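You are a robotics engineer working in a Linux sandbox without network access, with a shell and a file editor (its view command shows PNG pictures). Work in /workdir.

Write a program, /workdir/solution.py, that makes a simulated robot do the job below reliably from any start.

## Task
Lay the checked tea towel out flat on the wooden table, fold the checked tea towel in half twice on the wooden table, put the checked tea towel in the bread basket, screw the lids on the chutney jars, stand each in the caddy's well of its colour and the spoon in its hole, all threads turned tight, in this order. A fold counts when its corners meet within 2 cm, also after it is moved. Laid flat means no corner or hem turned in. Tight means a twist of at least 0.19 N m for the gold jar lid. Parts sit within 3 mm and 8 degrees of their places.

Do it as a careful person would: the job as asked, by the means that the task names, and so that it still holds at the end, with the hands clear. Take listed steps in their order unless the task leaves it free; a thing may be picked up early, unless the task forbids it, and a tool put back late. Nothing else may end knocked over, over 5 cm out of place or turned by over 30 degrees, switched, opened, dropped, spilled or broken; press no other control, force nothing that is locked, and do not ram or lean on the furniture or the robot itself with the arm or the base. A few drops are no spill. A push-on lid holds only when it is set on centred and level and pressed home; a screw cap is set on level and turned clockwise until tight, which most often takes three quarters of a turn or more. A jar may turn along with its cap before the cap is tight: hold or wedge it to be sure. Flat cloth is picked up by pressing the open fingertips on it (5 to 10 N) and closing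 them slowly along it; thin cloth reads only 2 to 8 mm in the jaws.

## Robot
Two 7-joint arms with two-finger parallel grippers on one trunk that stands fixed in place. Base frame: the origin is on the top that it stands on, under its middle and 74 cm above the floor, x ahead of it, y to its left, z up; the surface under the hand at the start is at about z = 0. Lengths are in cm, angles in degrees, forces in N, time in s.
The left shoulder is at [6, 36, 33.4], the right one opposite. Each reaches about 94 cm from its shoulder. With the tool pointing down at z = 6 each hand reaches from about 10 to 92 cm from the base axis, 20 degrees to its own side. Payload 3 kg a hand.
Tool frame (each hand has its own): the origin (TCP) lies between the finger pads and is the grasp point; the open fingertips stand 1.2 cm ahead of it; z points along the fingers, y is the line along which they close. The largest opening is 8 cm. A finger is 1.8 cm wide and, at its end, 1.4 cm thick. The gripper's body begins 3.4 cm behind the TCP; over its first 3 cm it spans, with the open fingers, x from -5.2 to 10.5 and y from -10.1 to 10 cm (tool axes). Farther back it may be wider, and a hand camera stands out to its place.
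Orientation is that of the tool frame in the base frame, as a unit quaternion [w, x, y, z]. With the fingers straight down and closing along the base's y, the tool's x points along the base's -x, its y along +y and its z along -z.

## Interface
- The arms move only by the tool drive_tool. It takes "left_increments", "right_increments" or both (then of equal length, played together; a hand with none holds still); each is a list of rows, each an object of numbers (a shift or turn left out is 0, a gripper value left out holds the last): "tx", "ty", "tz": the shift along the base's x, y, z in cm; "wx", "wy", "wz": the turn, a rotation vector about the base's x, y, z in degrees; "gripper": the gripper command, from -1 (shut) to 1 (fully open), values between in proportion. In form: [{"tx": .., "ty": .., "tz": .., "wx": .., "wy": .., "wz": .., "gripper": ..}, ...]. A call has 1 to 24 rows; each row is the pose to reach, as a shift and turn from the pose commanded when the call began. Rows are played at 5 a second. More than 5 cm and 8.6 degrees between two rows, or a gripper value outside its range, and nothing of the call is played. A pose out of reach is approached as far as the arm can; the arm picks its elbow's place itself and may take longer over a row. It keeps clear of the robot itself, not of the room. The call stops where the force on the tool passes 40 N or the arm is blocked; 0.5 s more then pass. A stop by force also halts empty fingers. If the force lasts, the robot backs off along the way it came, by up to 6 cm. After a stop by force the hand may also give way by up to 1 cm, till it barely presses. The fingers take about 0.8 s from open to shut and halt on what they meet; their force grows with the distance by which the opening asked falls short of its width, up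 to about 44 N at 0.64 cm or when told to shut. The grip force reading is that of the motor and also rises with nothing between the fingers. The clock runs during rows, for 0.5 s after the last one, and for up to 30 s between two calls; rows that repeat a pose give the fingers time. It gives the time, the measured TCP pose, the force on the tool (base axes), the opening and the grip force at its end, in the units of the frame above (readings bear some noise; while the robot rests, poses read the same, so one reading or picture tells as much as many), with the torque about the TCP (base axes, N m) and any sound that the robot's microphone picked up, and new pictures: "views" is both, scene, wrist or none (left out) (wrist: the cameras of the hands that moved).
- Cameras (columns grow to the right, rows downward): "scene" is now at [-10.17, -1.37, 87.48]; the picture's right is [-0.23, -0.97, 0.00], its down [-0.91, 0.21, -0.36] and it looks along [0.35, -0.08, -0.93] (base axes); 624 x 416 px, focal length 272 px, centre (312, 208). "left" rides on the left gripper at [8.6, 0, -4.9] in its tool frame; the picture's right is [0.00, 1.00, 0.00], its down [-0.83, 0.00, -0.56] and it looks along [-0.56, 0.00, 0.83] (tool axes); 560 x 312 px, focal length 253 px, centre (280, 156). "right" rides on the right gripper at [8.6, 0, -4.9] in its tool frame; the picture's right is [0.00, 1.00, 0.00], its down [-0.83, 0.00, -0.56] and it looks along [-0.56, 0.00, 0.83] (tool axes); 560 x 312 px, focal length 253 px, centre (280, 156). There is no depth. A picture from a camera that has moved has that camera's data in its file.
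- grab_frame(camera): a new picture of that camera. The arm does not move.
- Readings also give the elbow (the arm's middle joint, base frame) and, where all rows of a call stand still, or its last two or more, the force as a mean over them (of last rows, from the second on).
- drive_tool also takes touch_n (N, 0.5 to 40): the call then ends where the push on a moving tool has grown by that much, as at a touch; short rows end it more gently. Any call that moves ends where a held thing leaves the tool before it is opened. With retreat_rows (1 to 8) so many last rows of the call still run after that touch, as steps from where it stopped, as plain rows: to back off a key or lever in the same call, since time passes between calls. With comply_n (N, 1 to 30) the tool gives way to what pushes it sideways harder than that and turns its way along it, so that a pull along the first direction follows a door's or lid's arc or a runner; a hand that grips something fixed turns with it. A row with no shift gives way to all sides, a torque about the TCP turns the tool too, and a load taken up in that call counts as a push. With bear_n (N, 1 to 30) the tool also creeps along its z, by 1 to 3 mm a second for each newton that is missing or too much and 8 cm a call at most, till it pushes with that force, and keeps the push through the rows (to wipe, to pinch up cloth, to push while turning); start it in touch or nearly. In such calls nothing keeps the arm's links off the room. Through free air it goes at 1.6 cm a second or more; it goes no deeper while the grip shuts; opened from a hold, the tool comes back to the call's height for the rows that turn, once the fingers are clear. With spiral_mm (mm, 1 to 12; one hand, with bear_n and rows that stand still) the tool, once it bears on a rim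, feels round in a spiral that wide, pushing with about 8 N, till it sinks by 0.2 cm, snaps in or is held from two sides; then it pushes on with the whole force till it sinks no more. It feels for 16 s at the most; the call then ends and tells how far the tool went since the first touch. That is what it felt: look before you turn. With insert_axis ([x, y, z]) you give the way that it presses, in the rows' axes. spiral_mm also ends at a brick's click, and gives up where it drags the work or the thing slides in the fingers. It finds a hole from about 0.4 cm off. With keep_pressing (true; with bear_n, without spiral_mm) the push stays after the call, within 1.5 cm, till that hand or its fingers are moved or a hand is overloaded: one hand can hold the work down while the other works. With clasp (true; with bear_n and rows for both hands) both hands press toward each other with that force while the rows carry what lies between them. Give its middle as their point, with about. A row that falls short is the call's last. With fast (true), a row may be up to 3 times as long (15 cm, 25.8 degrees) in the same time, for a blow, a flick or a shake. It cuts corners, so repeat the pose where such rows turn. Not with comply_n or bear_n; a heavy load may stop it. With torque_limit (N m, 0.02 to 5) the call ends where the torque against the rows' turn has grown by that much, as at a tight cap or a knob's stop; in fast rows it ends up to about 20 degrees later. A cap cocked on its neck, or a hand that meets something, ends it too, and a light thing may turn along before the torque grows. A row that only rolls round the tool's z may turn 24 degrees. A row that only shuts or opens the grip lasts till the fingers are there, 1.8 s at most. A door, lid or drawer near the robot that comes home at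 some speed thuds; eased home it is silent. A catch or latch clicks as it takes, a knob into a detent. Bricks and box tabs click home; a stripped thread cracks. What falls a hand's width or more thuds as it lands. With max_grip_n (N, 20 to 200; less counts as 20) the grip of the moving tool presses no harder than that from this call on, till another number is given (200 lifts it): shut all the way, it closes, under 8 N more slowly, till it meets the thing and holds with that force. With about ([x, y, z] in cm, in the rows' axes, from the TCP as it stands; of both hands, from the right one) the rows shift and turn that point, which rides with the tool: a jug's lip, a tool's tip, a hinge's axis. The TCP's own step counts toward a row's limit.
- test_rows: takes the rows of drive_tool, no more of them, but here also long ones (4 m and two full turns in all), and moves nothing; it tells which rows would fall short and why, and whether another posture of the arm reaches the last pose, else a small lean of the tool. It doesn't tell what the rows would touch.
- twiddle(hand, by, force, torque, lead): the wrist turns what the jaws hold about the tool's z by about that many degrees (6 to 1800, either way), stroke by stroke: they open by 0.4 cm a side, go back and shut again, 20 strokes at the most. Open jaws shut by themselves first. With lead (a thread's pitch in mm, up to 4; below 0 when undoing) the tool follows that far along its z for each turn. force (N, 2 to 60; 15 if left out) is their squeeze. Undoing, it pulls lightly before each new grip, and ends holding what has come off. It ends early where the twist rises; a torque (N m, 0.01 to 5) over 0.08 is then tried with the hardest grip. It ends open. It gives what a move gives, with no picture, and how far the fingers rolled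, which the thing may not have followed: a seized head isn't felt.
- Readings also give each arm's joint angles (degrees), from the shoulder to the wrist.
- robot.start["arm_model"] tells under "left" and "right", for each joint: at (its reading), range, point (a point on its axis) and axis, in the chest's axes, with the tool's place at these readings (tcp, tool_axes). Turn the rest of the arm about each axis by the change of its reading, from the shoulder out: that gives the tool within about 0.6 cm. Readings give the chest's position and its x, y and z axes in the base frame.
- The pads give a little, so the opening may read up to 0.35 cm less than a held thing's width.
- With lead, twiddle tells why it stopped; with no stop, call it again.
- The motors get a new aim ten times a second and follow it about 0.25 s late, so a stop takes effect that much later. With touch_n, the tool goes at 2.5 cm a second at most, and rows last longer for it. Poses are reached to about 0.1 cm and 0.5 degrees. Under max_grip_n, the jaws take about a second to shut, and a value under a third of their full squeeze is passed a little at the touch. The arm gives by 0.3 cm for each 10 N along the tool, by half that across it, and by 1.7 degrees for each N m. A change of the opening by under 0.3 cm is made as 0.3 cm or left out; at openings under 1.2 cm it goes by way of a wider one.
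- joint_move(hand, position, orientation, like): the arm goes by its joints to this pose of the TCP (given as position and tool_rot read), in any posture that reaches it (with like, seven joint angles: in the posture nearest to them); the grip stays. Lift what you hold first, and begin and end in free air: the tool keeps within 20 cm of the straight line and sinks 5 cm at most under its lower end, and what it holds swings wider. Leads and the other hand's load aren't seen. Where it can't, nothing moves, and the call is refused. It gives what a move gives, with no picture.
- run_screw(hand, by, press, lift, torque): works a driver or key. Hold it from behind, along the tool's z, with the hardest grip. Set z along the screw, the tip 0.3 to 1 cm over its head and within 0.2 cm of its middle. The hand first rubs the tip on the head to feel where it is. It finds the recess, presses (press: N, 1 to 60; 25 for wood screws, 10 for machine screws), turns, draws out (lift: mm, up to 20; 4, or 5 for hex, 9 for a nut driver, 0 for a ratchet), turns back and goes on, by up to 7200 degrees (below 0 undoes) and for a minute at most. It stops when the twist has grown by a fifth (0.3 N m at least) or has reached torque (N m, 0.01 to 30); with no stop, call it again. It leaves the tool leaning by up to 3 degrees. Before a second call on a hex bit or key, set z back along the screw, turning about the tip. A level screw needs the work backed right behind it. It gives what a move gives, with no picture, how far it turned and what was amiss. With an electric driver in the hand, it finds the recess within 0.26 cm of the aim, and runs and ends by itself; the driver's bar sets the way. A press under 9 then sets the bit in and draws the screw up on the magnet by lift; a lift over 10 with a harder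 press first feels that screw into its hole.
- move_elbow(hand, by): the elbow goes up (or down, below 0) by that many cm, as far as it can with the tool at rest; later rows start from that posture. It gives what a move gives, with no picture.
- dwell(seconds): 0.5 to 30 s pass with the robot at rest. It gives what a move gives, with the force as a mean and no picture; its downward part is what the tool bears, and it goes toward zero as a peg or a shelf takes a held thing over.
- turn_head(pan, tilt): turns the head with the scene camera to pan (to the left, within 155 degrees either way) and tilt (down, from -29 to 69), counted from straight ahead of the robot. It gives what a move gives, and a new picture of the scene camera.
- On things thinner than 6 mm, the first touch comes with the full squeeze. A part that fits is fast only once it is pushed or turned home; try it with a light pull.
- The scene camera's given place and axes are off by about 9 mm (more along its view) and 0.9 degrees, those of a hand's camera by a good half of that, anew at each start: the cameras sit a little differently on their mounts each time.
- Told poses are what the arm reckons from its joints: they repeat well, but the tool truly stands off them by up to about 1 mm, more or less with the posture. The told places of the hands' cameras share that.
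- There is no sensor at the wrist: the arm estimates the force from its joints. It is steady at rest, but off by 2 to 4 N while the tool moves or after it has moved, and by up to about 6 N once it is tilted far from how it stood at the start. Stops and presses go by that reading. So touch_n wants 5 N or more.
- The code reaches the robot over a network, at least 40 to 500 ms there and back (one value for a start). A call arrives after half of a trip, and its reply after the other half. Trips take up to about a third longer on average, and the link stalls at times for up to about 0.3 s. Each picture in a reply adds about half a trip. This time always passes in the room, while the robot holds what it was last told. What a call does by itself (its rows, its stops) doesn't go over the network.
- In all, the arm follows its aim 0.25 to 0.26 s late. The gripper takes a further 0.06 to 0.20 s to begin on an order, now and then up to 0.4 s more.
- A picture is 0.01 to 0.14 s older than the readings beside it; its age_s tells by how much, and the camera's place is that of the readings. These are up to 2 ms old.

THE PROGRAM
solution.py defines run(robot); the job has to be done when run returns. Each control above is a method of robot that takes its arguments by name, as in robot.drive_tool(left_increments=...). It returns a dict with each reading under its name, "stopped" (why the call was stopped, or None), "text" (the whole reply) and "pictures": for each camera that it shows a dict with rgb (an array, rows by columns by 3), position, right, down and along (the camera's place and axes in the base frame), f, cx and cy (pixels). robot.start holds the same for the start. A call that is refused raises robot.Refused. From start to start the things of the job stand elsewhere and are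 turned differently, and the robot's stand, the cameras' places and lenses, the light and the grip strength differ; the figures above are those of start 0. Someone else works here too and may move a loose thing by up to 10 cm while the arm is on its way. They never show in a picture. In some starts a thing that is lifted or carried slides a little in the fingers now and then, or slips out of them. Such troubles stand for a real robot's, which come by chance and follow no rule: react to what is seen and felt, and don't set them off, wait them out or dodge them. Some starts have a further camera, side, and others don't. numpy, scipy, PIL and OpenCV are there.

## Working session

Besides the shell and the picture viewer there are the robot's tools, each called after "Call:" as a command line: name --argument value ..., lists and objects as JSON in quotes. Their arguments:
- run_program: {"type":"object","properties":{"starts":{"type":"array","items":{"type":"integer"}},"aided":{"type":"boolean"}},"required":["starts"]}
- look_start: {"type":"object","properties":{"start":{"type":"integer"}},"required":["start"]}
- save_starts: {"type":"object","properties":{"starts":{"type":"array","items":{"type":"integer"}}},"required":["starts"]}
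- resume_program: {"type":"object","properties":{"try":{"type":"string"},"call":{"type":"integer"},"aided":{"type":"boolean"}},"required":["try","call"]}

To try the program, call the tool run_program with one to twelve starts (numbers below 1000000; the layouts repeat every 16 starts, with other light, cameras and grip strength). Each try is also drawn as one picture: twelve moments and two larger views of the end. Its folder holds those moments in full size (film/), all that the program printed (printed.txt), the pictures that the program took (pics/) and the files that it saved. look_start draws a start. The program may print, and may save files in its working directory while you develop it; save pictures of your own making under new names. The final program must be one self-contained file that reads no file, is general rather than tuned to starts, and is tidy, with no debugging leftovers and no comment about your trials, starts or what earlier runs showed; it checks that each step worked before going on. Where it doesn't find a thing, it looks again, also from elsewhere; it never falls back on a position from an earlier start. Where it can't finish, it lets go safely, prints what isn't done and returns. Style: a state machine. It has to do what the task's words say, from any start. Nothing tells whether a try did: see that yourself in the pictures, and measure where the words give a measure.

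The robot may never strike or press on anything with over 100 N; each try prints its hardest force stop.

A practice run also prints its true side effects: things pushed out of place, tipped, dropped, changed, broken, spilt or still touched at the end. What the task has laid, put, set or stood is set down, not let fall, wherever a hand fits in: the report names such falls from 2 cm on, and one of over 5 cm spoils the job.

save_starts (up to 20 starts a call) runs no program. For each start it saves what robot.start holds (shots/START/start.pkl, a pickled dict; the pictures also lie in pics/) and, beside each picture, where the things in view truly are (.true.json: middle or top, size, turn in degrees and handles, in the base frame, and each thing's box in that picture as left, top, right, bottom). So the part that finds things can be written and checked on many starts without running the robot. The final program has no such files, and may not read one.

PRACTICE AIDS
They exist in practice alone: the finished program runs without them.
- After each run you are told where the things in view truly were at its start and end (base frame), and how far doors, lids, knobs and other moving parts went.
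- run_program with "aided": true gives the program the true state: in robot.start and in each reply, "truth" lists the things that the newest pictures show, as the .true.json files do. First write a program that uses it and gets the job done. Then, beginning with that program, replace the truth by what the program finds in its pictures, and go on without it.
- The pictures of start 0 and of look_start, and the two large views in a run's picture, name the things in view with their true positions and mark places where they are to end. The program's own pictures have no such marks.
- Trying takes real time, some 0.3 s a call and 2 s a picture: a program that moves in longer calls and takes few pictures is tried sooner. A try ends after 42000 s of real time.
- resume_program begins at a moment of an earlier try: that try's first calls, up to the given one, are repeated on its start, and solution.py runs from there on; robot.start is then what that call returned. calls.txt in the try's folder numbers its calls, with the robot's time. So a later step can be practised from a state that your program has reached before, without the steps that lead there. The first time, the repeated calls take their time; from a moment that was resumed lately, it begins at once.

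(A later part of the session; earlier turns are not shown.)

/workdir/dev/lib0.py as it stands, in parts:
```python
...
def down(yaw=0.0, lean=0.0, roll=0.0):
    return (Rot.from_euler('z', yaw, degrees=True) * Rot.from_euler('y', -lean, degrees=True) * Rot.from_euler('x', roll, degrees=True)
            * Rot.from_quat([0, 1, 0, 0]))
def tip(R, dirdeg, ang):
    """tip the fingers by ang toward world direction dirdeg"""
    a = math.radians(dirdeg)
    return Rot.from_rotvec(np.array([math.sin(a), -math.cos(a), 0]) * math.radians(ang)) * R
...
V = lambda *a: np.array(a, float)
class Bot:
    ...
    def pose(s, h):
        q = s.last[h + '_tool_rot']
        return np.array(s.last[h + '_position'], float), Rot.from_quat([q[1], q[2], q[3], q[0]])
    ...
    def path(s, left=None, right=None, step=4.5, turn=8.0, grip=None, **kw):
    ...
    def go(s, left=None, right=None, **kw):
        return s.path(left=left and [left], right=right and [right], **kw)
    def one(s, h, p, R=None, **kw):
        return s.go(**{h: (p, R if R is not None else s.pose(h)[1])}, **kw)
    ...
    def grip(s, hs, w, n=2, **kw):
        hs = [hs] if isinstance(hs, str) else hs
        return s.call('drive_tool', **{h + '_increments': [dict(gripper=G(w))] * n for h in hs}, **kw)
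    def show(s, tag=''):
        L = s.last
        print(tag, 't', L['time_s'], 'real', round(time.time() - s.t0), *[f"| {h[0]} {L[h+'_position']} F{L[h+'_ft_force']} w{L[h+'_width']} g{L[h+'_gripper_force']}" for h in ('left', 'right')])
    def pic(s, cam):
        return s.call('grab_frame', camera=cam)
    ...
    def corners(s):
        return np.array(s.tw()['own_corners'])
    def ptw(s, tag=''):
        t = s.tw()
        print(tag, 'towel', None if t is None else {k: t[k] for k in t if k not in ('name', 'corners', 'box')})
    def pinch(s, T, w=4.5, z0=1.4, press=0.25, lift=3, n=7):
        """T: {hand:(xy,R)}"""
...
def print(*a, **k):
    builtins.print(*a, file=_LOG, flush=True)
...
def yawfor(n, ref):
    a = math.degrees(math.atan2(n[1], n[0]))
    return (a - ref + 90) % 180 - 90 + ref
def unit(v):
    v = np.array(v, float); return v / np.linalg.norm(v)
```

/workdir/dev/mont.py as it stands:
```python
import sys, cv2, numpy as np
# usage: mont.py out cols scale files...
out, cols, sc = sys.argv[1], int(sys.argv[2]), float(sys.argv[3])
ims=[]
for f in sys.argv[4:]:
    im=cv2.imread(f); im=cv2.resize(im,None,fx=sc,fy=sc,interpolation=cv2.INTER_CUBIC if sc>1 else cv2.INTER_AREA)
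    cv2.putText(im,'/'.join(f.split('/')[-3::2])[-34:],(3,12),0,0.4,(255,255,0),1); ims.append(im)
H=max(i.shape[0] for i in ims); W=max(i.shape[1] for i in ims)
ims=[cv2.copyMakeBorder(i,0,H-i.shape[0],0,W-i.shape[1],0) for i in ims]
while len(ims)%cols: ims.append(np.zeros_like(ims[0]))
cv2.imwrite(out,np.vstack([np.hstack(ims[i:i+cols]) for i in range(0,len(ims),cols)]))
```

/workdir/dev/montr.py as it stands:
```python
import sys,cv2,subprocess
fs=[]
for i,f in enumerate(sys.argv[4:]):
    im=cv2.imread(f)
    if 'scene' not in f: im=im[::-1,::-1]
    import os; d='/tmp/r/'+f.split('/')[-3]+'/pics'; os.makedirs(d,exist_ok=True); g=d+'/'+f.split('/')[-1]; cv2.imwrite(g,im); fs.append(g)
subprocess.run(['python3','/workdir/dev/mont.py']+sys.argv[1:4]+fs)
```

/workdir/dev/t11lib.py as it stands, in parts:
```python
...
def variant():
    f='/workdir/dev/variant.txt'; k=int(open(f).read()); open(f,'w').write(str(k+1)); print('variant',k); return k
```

```bash
cd /workdir; cat dev/lib0.py dev/t11lib.py dev/t16.py > solution.py; cat dev/t9.py; echo -----; cat dev/t11.py; echo ----; cat dev/t13.py
```

```text
def grab(b,h,fn,ref):
    for k in range(3):
        b.pic('scene')
        t,d=fn(); p=t[:2]+(3.3+0.5*k)*d; R=down(yawfor(d,ref))
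        b.one(h,[p[0],p[1],9],R,grip=4.5+0.5*k)
        if b.pinch({h:(p,R)},4.5+0.5*k): return True
    raise SystemExit
def flatten(b):
    b.call('turn_head',pan=15,tilt=55)
    b.go(left=([38,-5,30],down(0)), right=([42,-56,30],down(0)))
    grab(b,'left',lambda:(b.corners()[3],unit([-1,-1.05])),0)
    H=down(-55,40)
    b.path(left=[([33,-22,25],down(-55,20)),([38,-27,53],H),([42,-5,53],down(-50,45)),([50,6,48],down(-50,40)),([50,26,33],down(-70,20)),([50,46,18],down(-90))],step=4,grip=0); b.show()
    b.path(right=[([42,-20,32],down(0)),([50,12,28],down(30,-20))],views='wrist'); b.ptw('trail')
    grab(b,'right',lambda:(b.corners()[1],unit(np.array(b.tw()['centre'])[:2]-b.corners()[1][:2])),90)
    R=down(90); H=down(-90)
    b.path(left=[([48,49,30],H),([40,49,30],H),([40,49,23],H),([64,49,3],H)],right=[([48,7,30],R),([40,7,30],R),([40,7,23],R),([64,8,3],down(90,10))],step=3.5,grip=0,views='scene'); b.show(); b.ptw('diag')
    b.grip('right',4)
    b.path(right=[([62,8,12],R),([52,18,30],down(30,-20))],views='wrist'); b.ptw('laid')
    def fb():
        c=b.corners(); t=c[0]; return t,unit(unit(c[1]-t)[:2]+unit(c[3]-t)[:2])
    if b.corners()[0][0]<39 or b.corners()[0][0]>55: raise SystemExit
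    grab(b,'right',fb,20)
    R=down(45); H=down(-45)
    b.path(left=[([55,47,25],H),([48,45,36],H)],right=[([48,16,25],R),([48,11,36],R)],step=4,grip=0,views='scene'); b.show(); b.ptw('edge')
    b.path(left=[([40,45,34],H),([40,45,28],H),([66,45,3],H)],right=[([40,11,34],R),([40,11,28],R),([66,11,3],down(45,10))],step=3,views='scene'); b.show(); b.ptw('down')
    b.grip(['left','right'],4)
    b.path(left=[([66,45,12],H),([60,30,38],down(0,-30))],right=[([65,11,12],down(45,10)),([42,-15,32],down(30))],views='both'); b.show(); b.ptw('flat')
def run(robot):
    try: flatten(Bot(robot))
    except SystemExit: print('abort')
-----
def edgegrip(t,e,n,ref,a=2.0,L=3.9,w=4.5):
    return t[:2]+a*e+(L-w/2)*n, down(yawfor(e,ref))
def look(b,tag):
    b.go(left=([60,28,38],down(0,-30)),right=([40,-15,30],down(45))); b.pic('left'); b.ptw(tag)
def pick2(b,ir,il,a=2.0):
    c=b.corners(); e=unit(c[il][:2]-c[ir][:2]); n=V(e[1],-e[0])
    pr,Rr=edgegrip(c[ir],e,n,90,a); pl,Rl=edgegrip(c[il],-e,n,-90,a)
    b.go(left=([*pl,18],Rl),right=([*pr,18],Rr),grip=4.5)
    if not b.pinch({'left':(pl,Rl),'right':(pr,Rr)}): raise SystemExit
    return np.linalg.norm(pl-pr)
def both(b,pts,D,yc=26.7,**kw):
    return b.path(left=[([x,yc+D/2,z],tip(down(-90),0,ro)) for x,z,ro,le in pts],right=[([x,yc-D/2,z],tip(down(90,le),0,ro)) for x,z,ro,le in pts],grip=0,**kw)
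def letgo(b,hs,o,w=2.5,wipe=4.0):
    b.call('drive_tool',**{h+'_increments':[dict(tx=o[0]*d,ty=o[1]*d,tz=z,gripper=G(g)) for d,z,g in ((0,0,0),(w/4,0,w/2),(w/2,0,w),(w/2,0,w),(w/2+wipe/3,0,w),(w/2+wipe*2/3,0,w),(w/2+wipe,0,w),(w/2+wipe,2,w),(w/2+wipe-1,6,w),(w/2+wipe-3,10,w))] for h in hs})
def run(robot):
    b=Bot(robot); b.pic('scene')
    try:
        D=pick2(b,1,2); print('D',D); D=min(D,36)
        both(b,[(46,18,0,0),(52,33,15,-15),(73,33,55,-15)],D,step=4); b.show(); b.pic('scene'); b.ptw('hang')
        both(b,[(73,29,55,-15),(68,26,45,-15),(58,16.5,20,-10),(47,5,0,0),(44,1.75,0,0)],D,step=2.5); b.show(); b.pic('scene'); b.ptw('down')
        letgo(b,['left','right'],(-1,0)); look(b,'flat')
        D=pick2(b,1,2); print('D',D); D=min(D,36)
        both(b,[(46,18,0,0),(44,32,0,0),(39,32,0,0)],D,step=4)
        both(b,[(39,29,0,0),(44,26.5,0,0),(57,16,0,-10)],D,step=2.5,views='both'); b.show(); b.ptw('half')
        c=b.corners(); er=c[0][:2]; el=c[3][:2]; e=unit(el-er); n=V(e[1],-e[0]); m=(el+er)/2+3.9*n
        ya=math.degrees(math.atan2(n[1],n[0]))
        pts=[(8,13),(2.5,6),(0,1.9)]
        b.path(left=[([*(m+e*D/2+n*d),z],down(-90+ya)) for d,z in pts],right=[([*(m-e*D/2+n*d),z],down(90+ya)) for d,z in pts],step=2,grip=0,views='wrist'); b.show(); b.ptw('folded')
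        letgo(b,['left','right'],-n); look(b,'fold1')
    except SystemExit: print('abort')
----
def run(robot):
    b=Bot(robot); b.pic('left'); b.ptw()
    try:
        c=b.corners(); e=unit(c[3][:2]-c[0][:2]); n=V(e[1],-e[0]); m=(c[0][:2]+c[3][:2])/2-16*n
        pr=m-14.5*e; pl=m+14.5*e; Rr=down(yawfor(e,90),-12); Rl=down(yawfor(e,-90),-12)
        b.go(left=([*pl,18],Rl),right=([*pr,18],Rr),grip=4.5,views='wrist')
        if not b.pinch({'left':(pl,Rl),'right':(pr,Rr)},z0=1.5): raise SystemExit
        D=29
        both(b,[(56,12,0,-12),(60,21,0,-12)],D,step=3,views='wrist'); b.ptw('hang')
        both(b,[(60,17,0,-12),(55,14,10,-12),(45,5,15,-12),(42,3,15,-5)],D,step=2,views='wrist'); b.ptw('down')
        b.grip(['left','right'],3,n=1)
        b.path(**{h:[(b.pose(h)[0]+V(0,0,12),b.pose(h)[1])] for h in ('left','right')})
        look(b,'fold1')
        c=b.corners(); er=(c[0]+c[1])[:2]/2; el=(c[2]+c[3])[:2]/2; e=unit(el-er); n=V(e[1],-e[0]); m=(er+el)/2-8*n
        R=down(yawfor(n,0))
        b.go(left=([40,55,30],down(0)),right=([*m,18],R),grip=5)
        if not b.pinch({'right':(m,R)},w=5.5,z0=1.55): raise SystemExit
        b.path(right=[([*m,12],R),([48,30,24],down(0,10))],step=3,grip=0); b.pic('scene'); b.ptw('hang2')
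        b.path(right=[([48,33,21],tip(down(0,10),90,15)),([48,28,18],tip(down(0,10),90,15)),([48,16,6],tip(down(0),90,15)),([48,13,3.2],tip(down(0),90,15))],step=2,grip=0,views='wrist'); b.ptw('down2')
        b.grip('right',3.5,n=1); b.rel('right',[0,0,12])
        b.go(left=([52,26,28],down(0,-30)),right=([40,-15,30],down(45))); b.pic('left'); b.ptw('fold2')
    except SystemExit: print('abort')
```

Call:
resume_program --try "runs/021_start9" --call 55 --aided true

```text
start 9: the program ran to its end; ended at 183 s after 18 calls; force stops 0; side effects: none; picture: runs/028_start9/film.png
truly, at the start (base frame, cm): checked tea towel middle [22.6, -24.2, 1.8], its own corners [[19.6, -16.6, 0.1], [14.1, -22.2, 2.0], [29.0, -35.4, 0.3], [36.9, -20.6, 0.1]], 31% lying open; wooden table top [36.9, -26.2, 0.0], turned -90.0 degrees; wooden caddy middle [20.8, 2.0, 1.2], turned -101.0 degrees; cilantro chutney jar middle [31.1, 17.5, 3.0], turned -90.0 degrees; tomato chutney jar middle [23.3, 17.5, 3.0], turned -90.0 degrees; chutney spoon middle [19.4, 14.3, 6.3], turned -90.0 degrees; gold jar lid middle [15.5, 17.5, 1.1], turned -90.0 degrees; gold jar lid middle [7.7, 17.5, 1.1], turned -90.0 degrees; leaflet middle [63.1, -25.7, 13.3], turned -81.0 degrees; bread basket middle [21.0, -57.7, 2.0], turned -86.0 degrees
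truly, at the end (base frame, cm): checked tea towel middle [53.7, 21.5, 0.7], its own corners [[64.0, 29.1, 1.3], [61.6, 29.0, 1.1], [60.7, 29.8, 0.3], [58.0, 29.1, 0.1]], 27% lying open; wooden table top [36.9, -26.2, 0.0], turned -90.0 degrees; wooden caddy middle [20.8, 2.0, 1.2], turned -101.0 degrees; cilantro chutney jar middle [31.1, 17.5, 3.0], turned -90.0 degrees; tomato chutney jar middle [23.3, 17.5, 3.0], turned -90.0 degrees; chutney spoon middle [19.4, 14.3, 6.3], turned -90.0 degrees; gold jar lid middle [15.5, 17.5, 1.1], turned -90.0 degrees; gold jar lid middle [7.7, 17.5, 1.1], turned -90.0 degrees; leaflet middle [64.2, -26.6, 13.3], turned -83.0 degrees; narrow dish middle [19.4, 17.5, 1.3], turned -90.0 degrees
```

```bash
cd /workdir; cat runs/028_start9/log.txt; ls runs/028_start9/pics | tail -30
```

```text
 towel {'centre': [48.9, 26.6, 0.3], 'top_z': 1.4, 'own_corners': [[56.1, 6.8, 1.4], [55.9, 7.0, 0.7], [55.9, 46.5, 0.3], [56.4, 45.9, 1.2]], 'lies_open': 0.51}
 t 141.2 real 3 | l [59.93, 44.0, 19.93] F[-0.4, -0.8, 0.0] w3.01 g0.1 | r [39.98, -14.95, 30.03] F[0.0, 0.6, 1.2] w3.01 g0.1
PINCH ['right'] [[41.9, 26.6]] [True] [(0.6, 3.3)] [(1.53, 7.6), [(1.53, 6.4, 0.64, 4.7)]] [] t 157.5
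 t 159.3 real 39 | l [59.94, 44.0, 19.96] F[0.6, -0.7, -0.1] w3.01 g0.1 | r [41.9, 26.58, 8.45] F[0.8, 0.2, 0.1] w0.59 g3.4
tent towel {'centre': [47.3, 26.6, 1.9], 'top_z': 8.8, 'own_corners': [[53.5, 9.9, 1.4], [53.4, 10.0, 0.8], [53.7, 43.6, 0.4], [54.1, 43.0, 1.1]], 'lies_open': 0.41}
 t 161.1 real 42 | l [55.39, 26.48, 13.98] F[-0.3, -0.3, 0.3] w4.0 g0.0 | r [41.92, 26.57, 8.44] F[0.5, 0.0, 0.6] w0.59 g2.9
[-35.3, 28.4, 47.1, 119.3, -17.7, 64.1, -157.1] [25.78, 42.61, 58.5]
 t 162.9 real 47 | l [53.4, 26.63, 4.92] F[0.3, 0.0, -1.2] w4.0 g0.1 | r [41.91, 26.59, 8.44] F[0.6, 0.0, 0.4] w0.59 g3.5
 t 164.5 real 51 | l [53.38, 26.61, 4.94] F[0.4, -0.3, -0.5] w0.41 g30.7 | r [41.91, 26.59, 8.44] F[0.5, 0.0, 0.4] w0.59 g3.2
held towel {'centre': [47.5, 26.6, 1.7], 'top_z': 8.8, 'own_corners': [[53.9, 10.9, 1.4], [53.8, 11.0, 0.8], [54.1, 42.4, 0.4], [54.5, 41.8, 1.1]], 'lies_open': 0.4}
 t 169.6 real 71 | l [63.99, 25.89, 25.03] F[-0.4, -1.4, -1.0] w0.39 g31.3 | r [63.98, 14.07, 25.01] F[0.4, 1.8, 1.2] w0.38 g31.2
hang towel {'centre': [64.3, 21.6, 16.0], 'top_z': 26.6, 'own_corners': [[63.9, 28.5, 7.5], [63.1, 28.2, 6.9], [60.6, 28.7, 7.1], [59.6, 27.9, 8.1]], 'lies_open': 0.08}
STOP stopped in row 17 (left hand): the arm was blocked (arm near the other arm); the commanded pose is now the measured one
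 t 173.9 real 90 | l [50.76, 25.93, 7.68] F[-0.7, -0.8, -0.6] w0.39 g30.5 | r [50.69, 14.15, 7.81] F[0.1, 1.0, 1.2] w0.38 g30.4
down towel {'centre': [54.9, 21.5, 2.3], 'top_z': 9.2, 'own_corners': [[63.8, 29.2, 1.4], [61.6, 29.1, 1.0], [60.7, 29.8, 0.3], [58.0, 29.1, 0.1]], 'lies_open': 0.21}
fold2 towel {'centre': [53.7, 21.5, 0.7], 'top_z': 3.8, 'own_corners': [[64.0, 29.1, 1.3], [61.6, 29.0, 1.1], [60.7, 29.8, 0.3], [58.0, 29.1, 0.1]], 'lies_open': 0.27}
077_left.json
077_left.png
078_left.json
078_left.png
088_left.json
088_left.png
088_scene.json
088_scene.png
089_left.json
089_left.png
089_scene.json
089_scene.png
090_left.json
090_left.png
091_left.json
091_left.png
091_right.json
091_right.png
091_scene.json
091_scene.png
092_left.json
092_left.png
092_right.json
092_right.png
092_scene.json
092_scene.png
097_left.json
097_left.png
```

View /workdir/runs/028_start9/film.png

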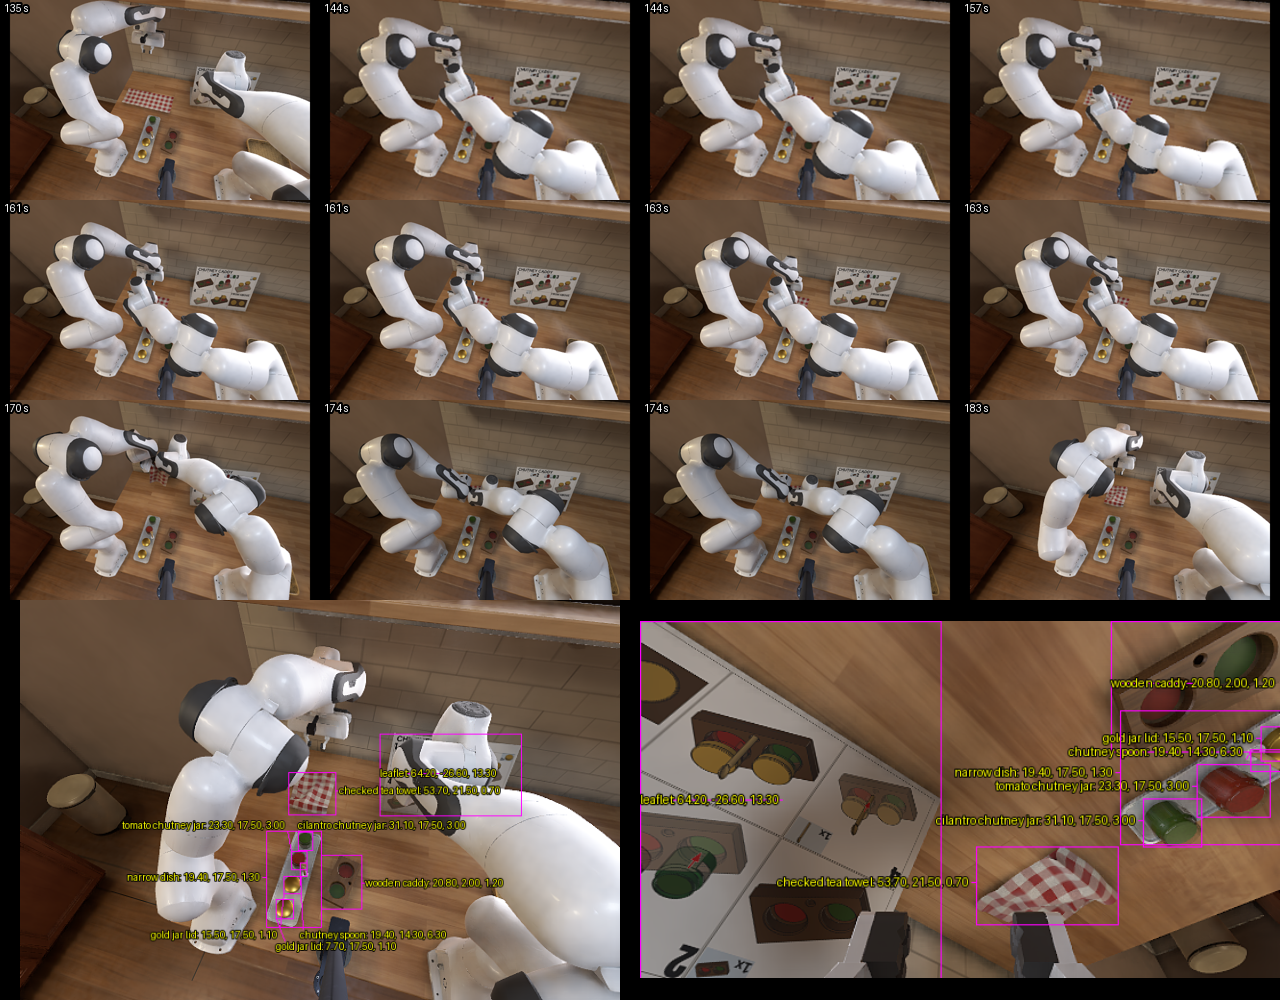

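```bash
cd /workdir; P=runs/028_start9/pics; python3 dev/montr.py /tmp/m.png 2 1.1 $P/088_left.png $P/089_left.png $P/090_left.png $P/091_left.png $P/091_right.png $P/092_left.png $P/092_right.png $P/097_left.png
```

```text
(no output)
```

View /tmp/m.png

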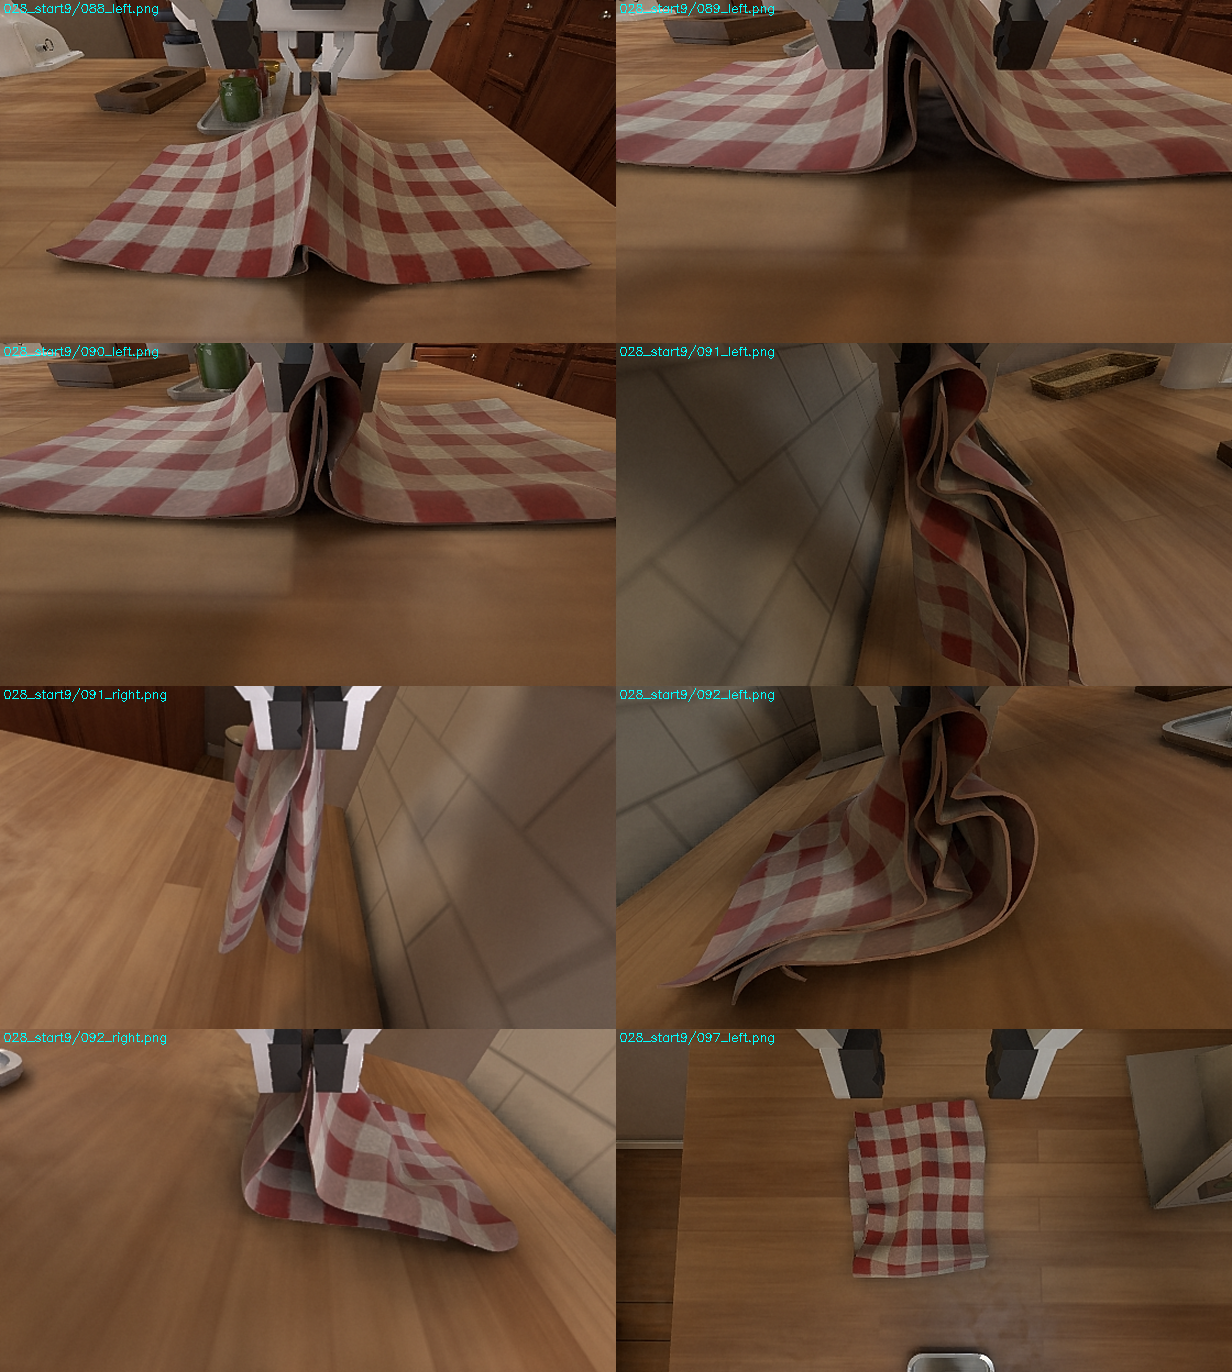

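```bash
cd /workdir; cat dev/kin.py; tail -8 runs/028_start9/calls.txt | cut -c1-300; ls runs/028_start9
```

```text
import numpy as np, pickle
from scipy.spatial.transform import Rotation as Rot
from scipy.optimize import least_squares
st=pickle.load(open('/workdir/shots/0/start.pkl','rb'))
AM=st['arm_model']; CH=np.array([0,0,33.4])
def rotm(a,t):
    K=np.array([[0,-a[2],a[1]],[a[2],0,-a[0]],[-a[1],a[0],0]]); return np.eye(3)+np.sin(t)*K+(1-np.cos(t))*K@K
def fk(h,q):
    m=AM[h]; R=np.eye(3); t=np.zeros(3); pts=[]; axs=[]
    for i in range(7):
        a=np.array(m['axis'][i]); a=a/np.linalg.norm(a); p=np.array(m['point'][i])
        pts.append(R@p+t+CH); axs.append(R@a)
        Ri=rotm(a,np.radians(q[i]-m['at'][i]))
        t=R@(p-Ri@p)+t; R=R@Ri
    return R@np.array(m['tcp'])+t+CH, R@np.array(m['tool_axes']).T, np.array(pts), np.array(axs)
def ik(h,p,R,q0,margin=3,w=0.002):
    rg=np.array(AM[h]['range']); lo=rg[:,0]+margin; hi=rg[:,1]-margin
    q0=np.clip(q0,lo+.01,hi-.01)
    def f(q):
        pp,RR,_,_=fk(h,q)
        return np.r_[pp-p, 20*Rot.from_matrix(RR@R.T).as_rotvec(), w*(q-q0)]
    r=least_squares(f,q0,bounds=(lo,hi))
    return r.x, np.linalg.norm(r.fun[:6])
def down(yaw=0.0, lean=0.0, roll=0.0):
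    return (Rot.from_euler('z', yaw, degrees=True) * Rot.from_euler('y', -lean, degrees=True) * Rot.from_euler('x', roll, degrees=True)* Rot.from_quat([0, 1, 0, 0]))
if __name__=='__main__':
    print(fk('left',[45.3, -32.5, 14.5, 170.9, 23.4, 50.0, 40.3])[:3])
    print(fk('right',[-22.3, -98.8, 72.8, 173.7, 76.3, 91.7, -16.0])[:3])
    for z in (1,6,12,20,30,40):
        s=''
        for r in (16,20,22,24,26,28,30,32,34,70,75,80):
            q,e=ik('right',np.array([6+r,-36,z]),down().as_matrix(),np.array([0,10,0,150,0,30,0.]))
            s+=f' r{r}:{e:.1f}({q[1]:.0f},{q[3]:.0f},{q[4]:.0f})'
        print(z,s)
66 164.5 s drive_tool
67 169.6 s drive_tool
68 173.9 s drive_tool
69 175.3 s drive_tool
70 176.9 s drive_tool
71 179.2 s drive_tool
72 182.8 s drive_tool
73 182.9 s grab_frame
calls.txt
film
film.png
log.txt
pics
printed.txt
solution.py
```

```bash
cd /workdir; cat > dev/t17.py <<'E'
def run(robot):
    b=Bot(robot); v=variant(); b.pic('left'); b.ptw()
    try:
        c=b.corners(); er=(c[0]+c[1])[:2]/2; el=(c[2]+c[3])[:2]/2; e=unit(el-er); n=V(e[1],-e[0]); m0=(er+el)/2-16*n
        R=down(yawfor(n,0),12); m=m0+n*1.8; H=down(-180,36)
        b.path(left=[([60,42,30],down(-90)),([60,44,20],H)]); b.show()
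        b.go(right=([*m,18],R),grip=5)
        if not b.pinch({'right':(m,R)},w=5.5,z0=1.55,press=.28,lift=0.5): raise SystemExit
        b.one('right',[*m,9],step=1.5); b.show(); b.ptw('tent')
        q=m+12.0*n
        b.path(left=[([q[0]+3,q[1],14],H)],grip=4); b.show()
        b.path(left=[([*q,[5.6,5.0][v%2]],H)],step=2,views='wrist'); b.show()
        b.grip('left',0,n=2,views='wrist'); b.show(); b.ptw('held')
        D=np.linalg.norm(b.pose('left')[0]-b.pose('right')[0])-0.15
        def pair(x,y,z,ro): return ([x+D/2,y,z],tip(down(-180,24),90,ro)),([x-D/2,y,z],tip(down(0,14),90,ro))
        def mv(P,**k): b.path(left=[pair(*p)[0] for p in P],right=[pair(*p)[1] for p in P],grip=0,**k); b.show()
        mv([(48,26.6,10,0),(49,26.6,24,0),(52,42,24,10)],step=2.5,views='wrist'); b.ptw('hang')
        mv([(52,42,20.5,15),(52,37,17,15),(52,25,6,15),(52,21,4.0,15)],step=2,views='wrist'); b.ptw('down')
        mv([(52,13,3.8,15)],step=2,views='wrist'); b.ptw('drag')
        b.grip(['left','right'],3.5,n=1)
        b.path(**{h:[(b.pose(h)[0]+V(0,0,12),b.pose(h)[1])] for h in ('left','right')})
        b.go(right=([40,-15,30],down(45)))
        b.go(left=([52,22,22],down(0,-30))); b.pic('left'); b.ptw('fold2')
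    except SystemExit: print('abort')
E
echo 0 > dev/variant.txt; cat dev/lib0.py dev/t11lib.py dev/t17.py > solution.py
```

```text
(no output)
```

Call:
resume_program --try "runs/021_start9" --call 55 --aided true

```text
start 9: the program ran to its end; ended at 184 s after 19 calls; force stops 0; side effects: none; picture: runs/029_start9/film.png
truly, at the start (base frame, cm): checked tea towel middle [22.6, -24.2, 1.8], its own corners [[19.6, -16.6, 0.1], [14.1, -22.2, 2.0], [29.0, -35.4, 0.3], [36.9, -20.6, 0.1]], 31% lying open; wooden table top [36.9, -26.2, 0.0], turned -90.0 degrees; wooden caddy middle [20.8, 2.0, 1.2], turned -101.0 degrees; cilantro chutney jar middle [31.1, 17.5, 3.0], turned -90.0 degrees; tomato chutney jar middle [23.3, 17.5, 3.0], turned -90.0 degrees; chutney spoon middle [19.4, 14.3, 6.3], turned -90.0 degrees; gold jar lid middle [15.5, 17.5, 1.1], turned -90.0 degrees; gold jar lid middle [7.7, 17.5, 1.1], turned -90.0 degrees; leaflet middle [63.1, -25.7, 13.3], turned -81.0 degrees; bread basket middle [21.0, -57.7, 2.0], turned -86.0 degrees
truly, at the end (base frame, cm): checked tea towel middle [53.2, 20.4, 0.4], its own corners [[60.9, 28.5, 0.1], [60.2, 29.8, 0.1], [61.3, 30.0, 0.7], [61.9, 29.2, 1.5]], 27% lying open; wooden table top [36.9, -26.2, 0.0], turned -90.0 degrees; wooden caddy middle [20.8, 2.0, 1.2], turned -101.0 degrees; cilantro chutney jar middle [31.1, 17.5, 3.0], turned -90.0 degrees; tomato chutney jar middle [23.3, 17.5, 3.0], turned -90.0 degrees; chutney spoon middle [19.4, 14.3, 6.3], turned -90.0 degrees; gold jar lid middle [15.5, 17.5, 1.1], turned -90.0 degrees; gold jar lid middle [7.7, 17.5, 1.1], turned -90.0 degrees; leaflet middle [64.2, -26.6, 13.3], turned -83.0 degrees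; narrow dish middle [19.4, 17.5, 1.3], turned -90.0 degrees
```

```bash
cd /workdir; D=$(ls -d runs/* | tail -1); cat $D/log.txt; python3 dev/montr.py /tmp/m.png 3 0.8 $(ls $D/pics/*_left.png $D/pics/*_right.png | sort | tail -9)
```

```text
variant 0
 towel {'centre': [48.9, 26.6, 0.3], 'top_z': 1.4, 'own_corners': [[56.1, 6.8, 1.4], [55.9, 7.0, 0.7], [55.9, 46.5, 0.3], [56.4, 45.9, 1.2]], 'lies_open': 0.51}
 t 141.2 real 3 | l [59.97, 43.98, 20.0] F[0.2, -1.0, -0.2] w3.01 g0.1 | r [39.98, -14.95, 30.03] F[0.0, 0.5, 1.1] w3.01 g0.1
PINCH ['right'] [[41.9, 26.6]] [True] [(0.36, 30.8)] [(1.51, 6.5), [(1.51, 6.4, 0.64, 4.4)]] [] t 158.1
 t 159.7 real 47 | l [59.97, 43.97, 20.01] F[0.7, -0.3, 0.1] w3.01 g0.0 | r [41.89, 26.59, 8.94] F[-0.2, 0.2, -1.1] w0.36 g31.1
tent towel {'centre': [47.3, 26.5, 2.1], 'top_z': 9.3, 'own_corners': [[53.4, 10.4, 1.4], [53.3, 10.5, 0.8], [53.7, 43.1, 0.4], [54.1, 42.4, 1.1]], 'lies_open': 0.4}
 t 161.4 real 52 | l [56.86, 26.53, 13.97] F[-0.1, -1.0, 0.6] w4.0 g0.0 | r [41.91, 26.58, 8.92] F[0.1, 0.2, -0.7] w0.36 g30.5
 t 163.0 real 58 | l [53.94, 26.61, 5.58] F[0.5, -0.5, -0.6] w4.0 g0.0 | r [41.91, 26.59, 8.93] F[-0.2, 0.1, -0.6] w0.36 g31.1
 t 164.5 real 64 | l [53.92, 26.56, 5.56] F[0.7, -1.1, -0.3] w0.43 g31.0 | r [41.91, 26.58, 8.92] F[-0.2, 0.0, -0.7] w0.36 g30.7
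held towel {'centre': [47.3, 26.5, 2.0], 'top_z': 9.3, 'own_corners': [[53.6, 11.0, 1.4], [53.5, 11.1, 0.8], [54.0, 42.2, 0.4], [54.4, 41.6, 1.1]], 'lies_open': 0.39}
SHORT left 2.16 [-42.9, 20.7, 45.7, 109.8, -20.9, 82.1, -166.1]
SHORT right 3.01 [-103.5, -73.4, 130.8, 26.9, 39.2, 74.1, 58.8]
 t 168.1 real 85 | l [57.72, 39.89, 24.02] F[-0.1, -0.5, -1.2] w0.43 g30.9 | r [45.23, 39.05, 24.08] F[-0.2, 0.8, 0.4] w0.36 g30.6
hang towel {'centre': [52.6, 39.8, 14.4], 'top_z': 25.1, 'own_corners': [[59.8, 38.2, 5.6], [59.3, 39.6, 4.9], [59.9, 42.0, 5.0], [60.5, 43.4, 6.3]], 'lies_open': 0.06}
SHORT left 26.83 [-28.8, 19.6, 29.8, 110.8, -21.3, 78.5, -166.4]
SHORT right 26.58 [-105.0, -76.0, 132.9, 24.5, 39.4, 69.7, 59.9]
 t 169.8 real 94 | l [58.0, 41.2, 21.65] F[1.4, -0.3, 0.1] w0.43 g30.9 | r [45.4, 40.35, 22.22] F[0.5, -0.1, 0.8] w0.36 g30.6
down towel {'centre': [52.4, 41.5, 12.3], 'top_z': 22.8, 'own_corners': [[59.1, 40.7, 3.0], [58.5, 42.4, 2.4], [59.0, 44.7, 2.6], [59.8, 46.0, 4.1]], 'lies_open': 0.06}
 t 174.1 real 119 | l [58.15, 13.0, 3.89] F[1.4, -0.3, 0.8] w0.43 g30.4 | r [45.85, 12.95, 3.83] F[0.1, 2.0, 1.3] w0.36 g31.1
drag towel {'centre': [53.2, 20.6, 0.8], 'top_z': 5.0, 'own_corners': [[60.9, 28.5, 0.1], [60.2, 29.8, 0.1], [61.4, 30.0, 0.7], [61.9, 29.1, 1.5]], 'lies_open': 0.24}
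fold2 towel {'centre': [53.2, 20.4, 0.4], 'top_z': 1.9, 'own_corners': [[60.9, 28.5, 0.1], [60.2, 29.8, 0.1], [61.3, 30.0, 0.7], [61.9, 29.2, 1.5]], 'lies_open': 0.27}
```

View /tmp/m.png

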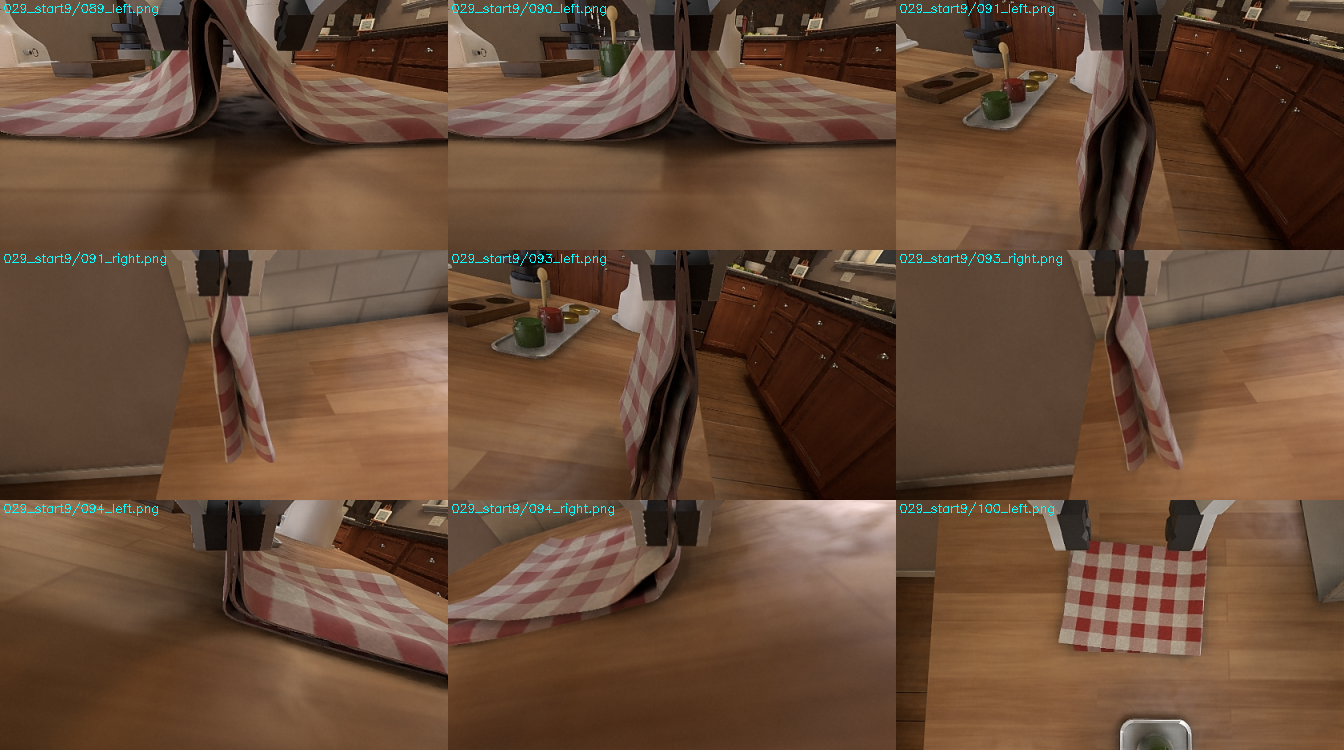

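```bash
cd /workdir; for r in 016 017 018 019 020 021; do echo $r; grep -h towel runs/${r}_start9/log.txt | cut -c1-220; done; ls runs/021_start9/pics | tail -12
```

```text
016
hang towel {'centre': [75.2, 26.3, 19.3], 'top_z': 33.3, 'own_corners': [[78.6, 7.2, 5.0], [73.6, 7.0, 32.5], [74.1, 46.3, 32.1], [78.7, 44.6, 4.3]], 'lies_open': 0.14}
down towel {'centre': [57.0, 26.7, 0.2], 'top_z': 2.0, 'own_corners': [[72.5, 6.8, 0.7], [44.0, 7.3, 0.5], [43.8, 46.3, 0.4], [72.5, 46.5, 0.5]], 'lies_open': 0.96}
flat towel {'centre': [56.1, 26.6, 0.1], 'top_z': 1.6, 'own_corners': [[71.1, 6.4, 0.7], [42.5, 7.7, 0.1], [40.7, 46.5, 0.1], [72.2, 46.0, 0.6]], 'lies_open': 0.99}
half towel {'centre': [52.5, 24.9, 5.9], 'top_z': 16.6, 'own_corners': [[45.6, 5.5, 0.1], [57.3, 7.5, 12.7], [57.0, 46.0, 14.6], [43.6, 42.6, 0.1]], 'lies_open': 0.52}
folded towel {'centre': [50.4, 23.4, 0.4], 'top_z': 2.1, 'own_corners': [[44.9, 4.8, 0.1], [49.7, 5.2, 0.3], [47.3, 43.4, 0.6], [41.2, 42.9, 0.1]], 'lies_open': 0.53}
fold1 towel {'centre': [48.5, 23.1, 0.4], 'top_z': 2.8, 'own_corners': [[40.4, 4.6, 0.2], [45.3, 5.2, 0.3], [46.9, 42.8, 0.3], [41.6, 43.2, 0.1]], 'lies_open': 0.51}
017
folded towel {'centre': [50.4, 23.4, 0.6], 'top_z': 3.5, 'own_corners': [[45.3, 5.0, 0.1], [50.1, 5.6, 0.3], [47.5, 43.3, 2.0], [41.3, 42.8, 0.1]], 'lies_open': 0.53}
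open towel {'centre': [50.4, 23.4, 0.4], 'top_z': 3.2, 'own_corners': [[45.1, 4.7, 0.1], [50.3, 5.6, 0.2], [45.3, 43.1, 0.7], [41.3, 42.8, 0.1]], 'lies_open': 0.53}
away towel {'centre': [50.4, 23.4, 0.4], 'top_z': 3.2, 'own_corners': [[45.1, 4.7, 0.1], [50.3, 5.6, 0.2], [45.3, 43.1, 0.7], [41.3, 42.8, 0.1]], 'lies_open': 0.53}
018
folded towel {'centre': [50.1, 23.4, 1.0], 'top_z': 5.5, 'own_corners': [[45.3, 5.0, 0.1], [49.4, 5.5, 2.3], [48.3, 43.4, 4.3], [41.3, 42.8, 0.1]], 'lies_open': 0.49}
open towel {'centre': [49.6, 23.3, 0.5], 'top_z': 3.4, 'own_corners': [[44.5, 4.4, 0.1], [48.3, 5.0, 0.3], [42.8, 42.3, 0.3], [41.2, 42.9, 0.1]], 'lies_open': 0.49}
away towel {'centre': [49.6, 23.3, 0.5], 'top_z': 3.4, 'own_corners': [[44.5, 4.4, 0.1], [48.3, 5.0, 0.3], [42.8, 42.3, 0.3], [41.2, 42.9, 0.1]], 'lies_open': 0.49}
019
folded towel {'centre': [50.3, 23.4, 0.5], 'top_z': 3.0, 'own_corners': [[45.2, 4.9, 0.1], [49.8, 5.4, 0.3], [47.4, 43.3, 1.5], [41.3, 42.8, 0.1]], 'lies_open': 0.51}
open towel {'centre': [50.3, 23.4, 0.4], 'top_z': 3.2, 'own_corners': [[45.0, 4.6, 0.1], [49.8, 5.4, 0.3], [45.3, 43.3, 0.7], [41.5, 43.0, 0.1]], 'lies_open': 0.52}
away towel {'centre': [50.2, 23.4, 0.4], 'top_z': 3.2, 'own_corners': [[45.0, 4.6, 0.1], [49.7, 5.5, 0.3], [45.1, 43.2, 0.7], [41.3, 42.9, 0.1]], 'lies_open': 0.52}
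020
folded towel {'centre': [50.4, 23.4, 0.9], 'top_z': 4.7, 'own_corners': [[45.3, 5.0, 0.1], [50.2, 5.7, 1.0], [47.8, 43.3, 3.2], [41.3, 42.8, 0.1]], 'lies_open': 0.51}
open towel {'centre': [50.2, 23.3, 0.4], 'top_z': 3.2, 'own_corners': [[45.0, 4.7, 0.1], [50.5, 5.7, 0.2], [44.8, 43.0, 0.6], [41.3, 42.9, 0.1]], 'lies_open': 0.51}
away towel {'centre': [50.2, 23.3, 0.4], 'top_z': 3.2, 'own_corners': [[45.0, 4.7, 0.1], [50.5, 5.7, 0.2], [44.8, 43.0, 0.6], [41.3, 42.9, 0.1]], 'lies_open': 0.51}
021
 towel {'centre': [56.1, 26.6, 0.1], 'top_z': 1.6, 'own_corners': [[71.1, 6.4, 0.7], [42.5, 7.7, 0.1], [40.7, 46.5, 0.1], [72.2, 46.0, 0.6]], 'lies_open': 0.99}
hang towel {'centre': [60.2, 26.4, 12.7], 'top_z': 21.2, 'own_corners': [[62.5, 7.0, 5.8], [61.1, 7.0, 6.0], [57.8, 44.8, 5.2], [61.4, 44.3, 5.0]], 'lies_open': 0.1}
down towel {'centre': [48.9, 26.6, 0.5], 'top_z': 3.3, 'own_corners': [[56.0, 6.8, 1.4], [55.8, 7.0, 0.8], [55.9, 46.5, 0.3], [56.4, 45.9, 1.1]], 'lies_open': 0.48}
fold1 towel {'centre': [48.9, 26.6, 0.3], 'top_z': 1.4, 'own_corners': [[56.1, 6.8, 1.4], [55.9, 7.0, 0.7], [55.9, 46.5, 0.3], [56.4, 45.9, 1.2]], 'lies_open': 0.51}
hang2 towel {'centre': [48.6, 30.5, 10.9], 'top_z': 24.7, 'own_corners': [[56.2, 30.3, 4.8], [49.0, 24.4, 0.9], [49.6, 37.7, 0.6], [53.3, 33.9, 4.9]], 'lies_open': 0.13}
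down2 towel {'centre': [48.3, 24.1, 1.5], 'top_z': 5.1, 'own_corners': [[56.4, 29.5, 0.1], [48.5, 23.1, 0.1], [47.9, 37.9, 0.3], [55.3, 31.3, 1.8]], 'lies_open': 0.25}
fold2 towel {'centre': [48.2, 24.1, 1.5], 'top_z': 5.2, 'own_corners': [[56.4, 29.5, 0.1], [48.5, 23.1, 0.1], [47.9, 37.9, 0.3], [55.2, 31.3, 1.7]], 'lies_open': 0.25}
070_left.json
070_left.png
070_right.json
070_right.png
075_left.json
075_left.png
084_scene.json
084_scene.png
085_right.json
085_right.png
090_left.json
090_left.png
```

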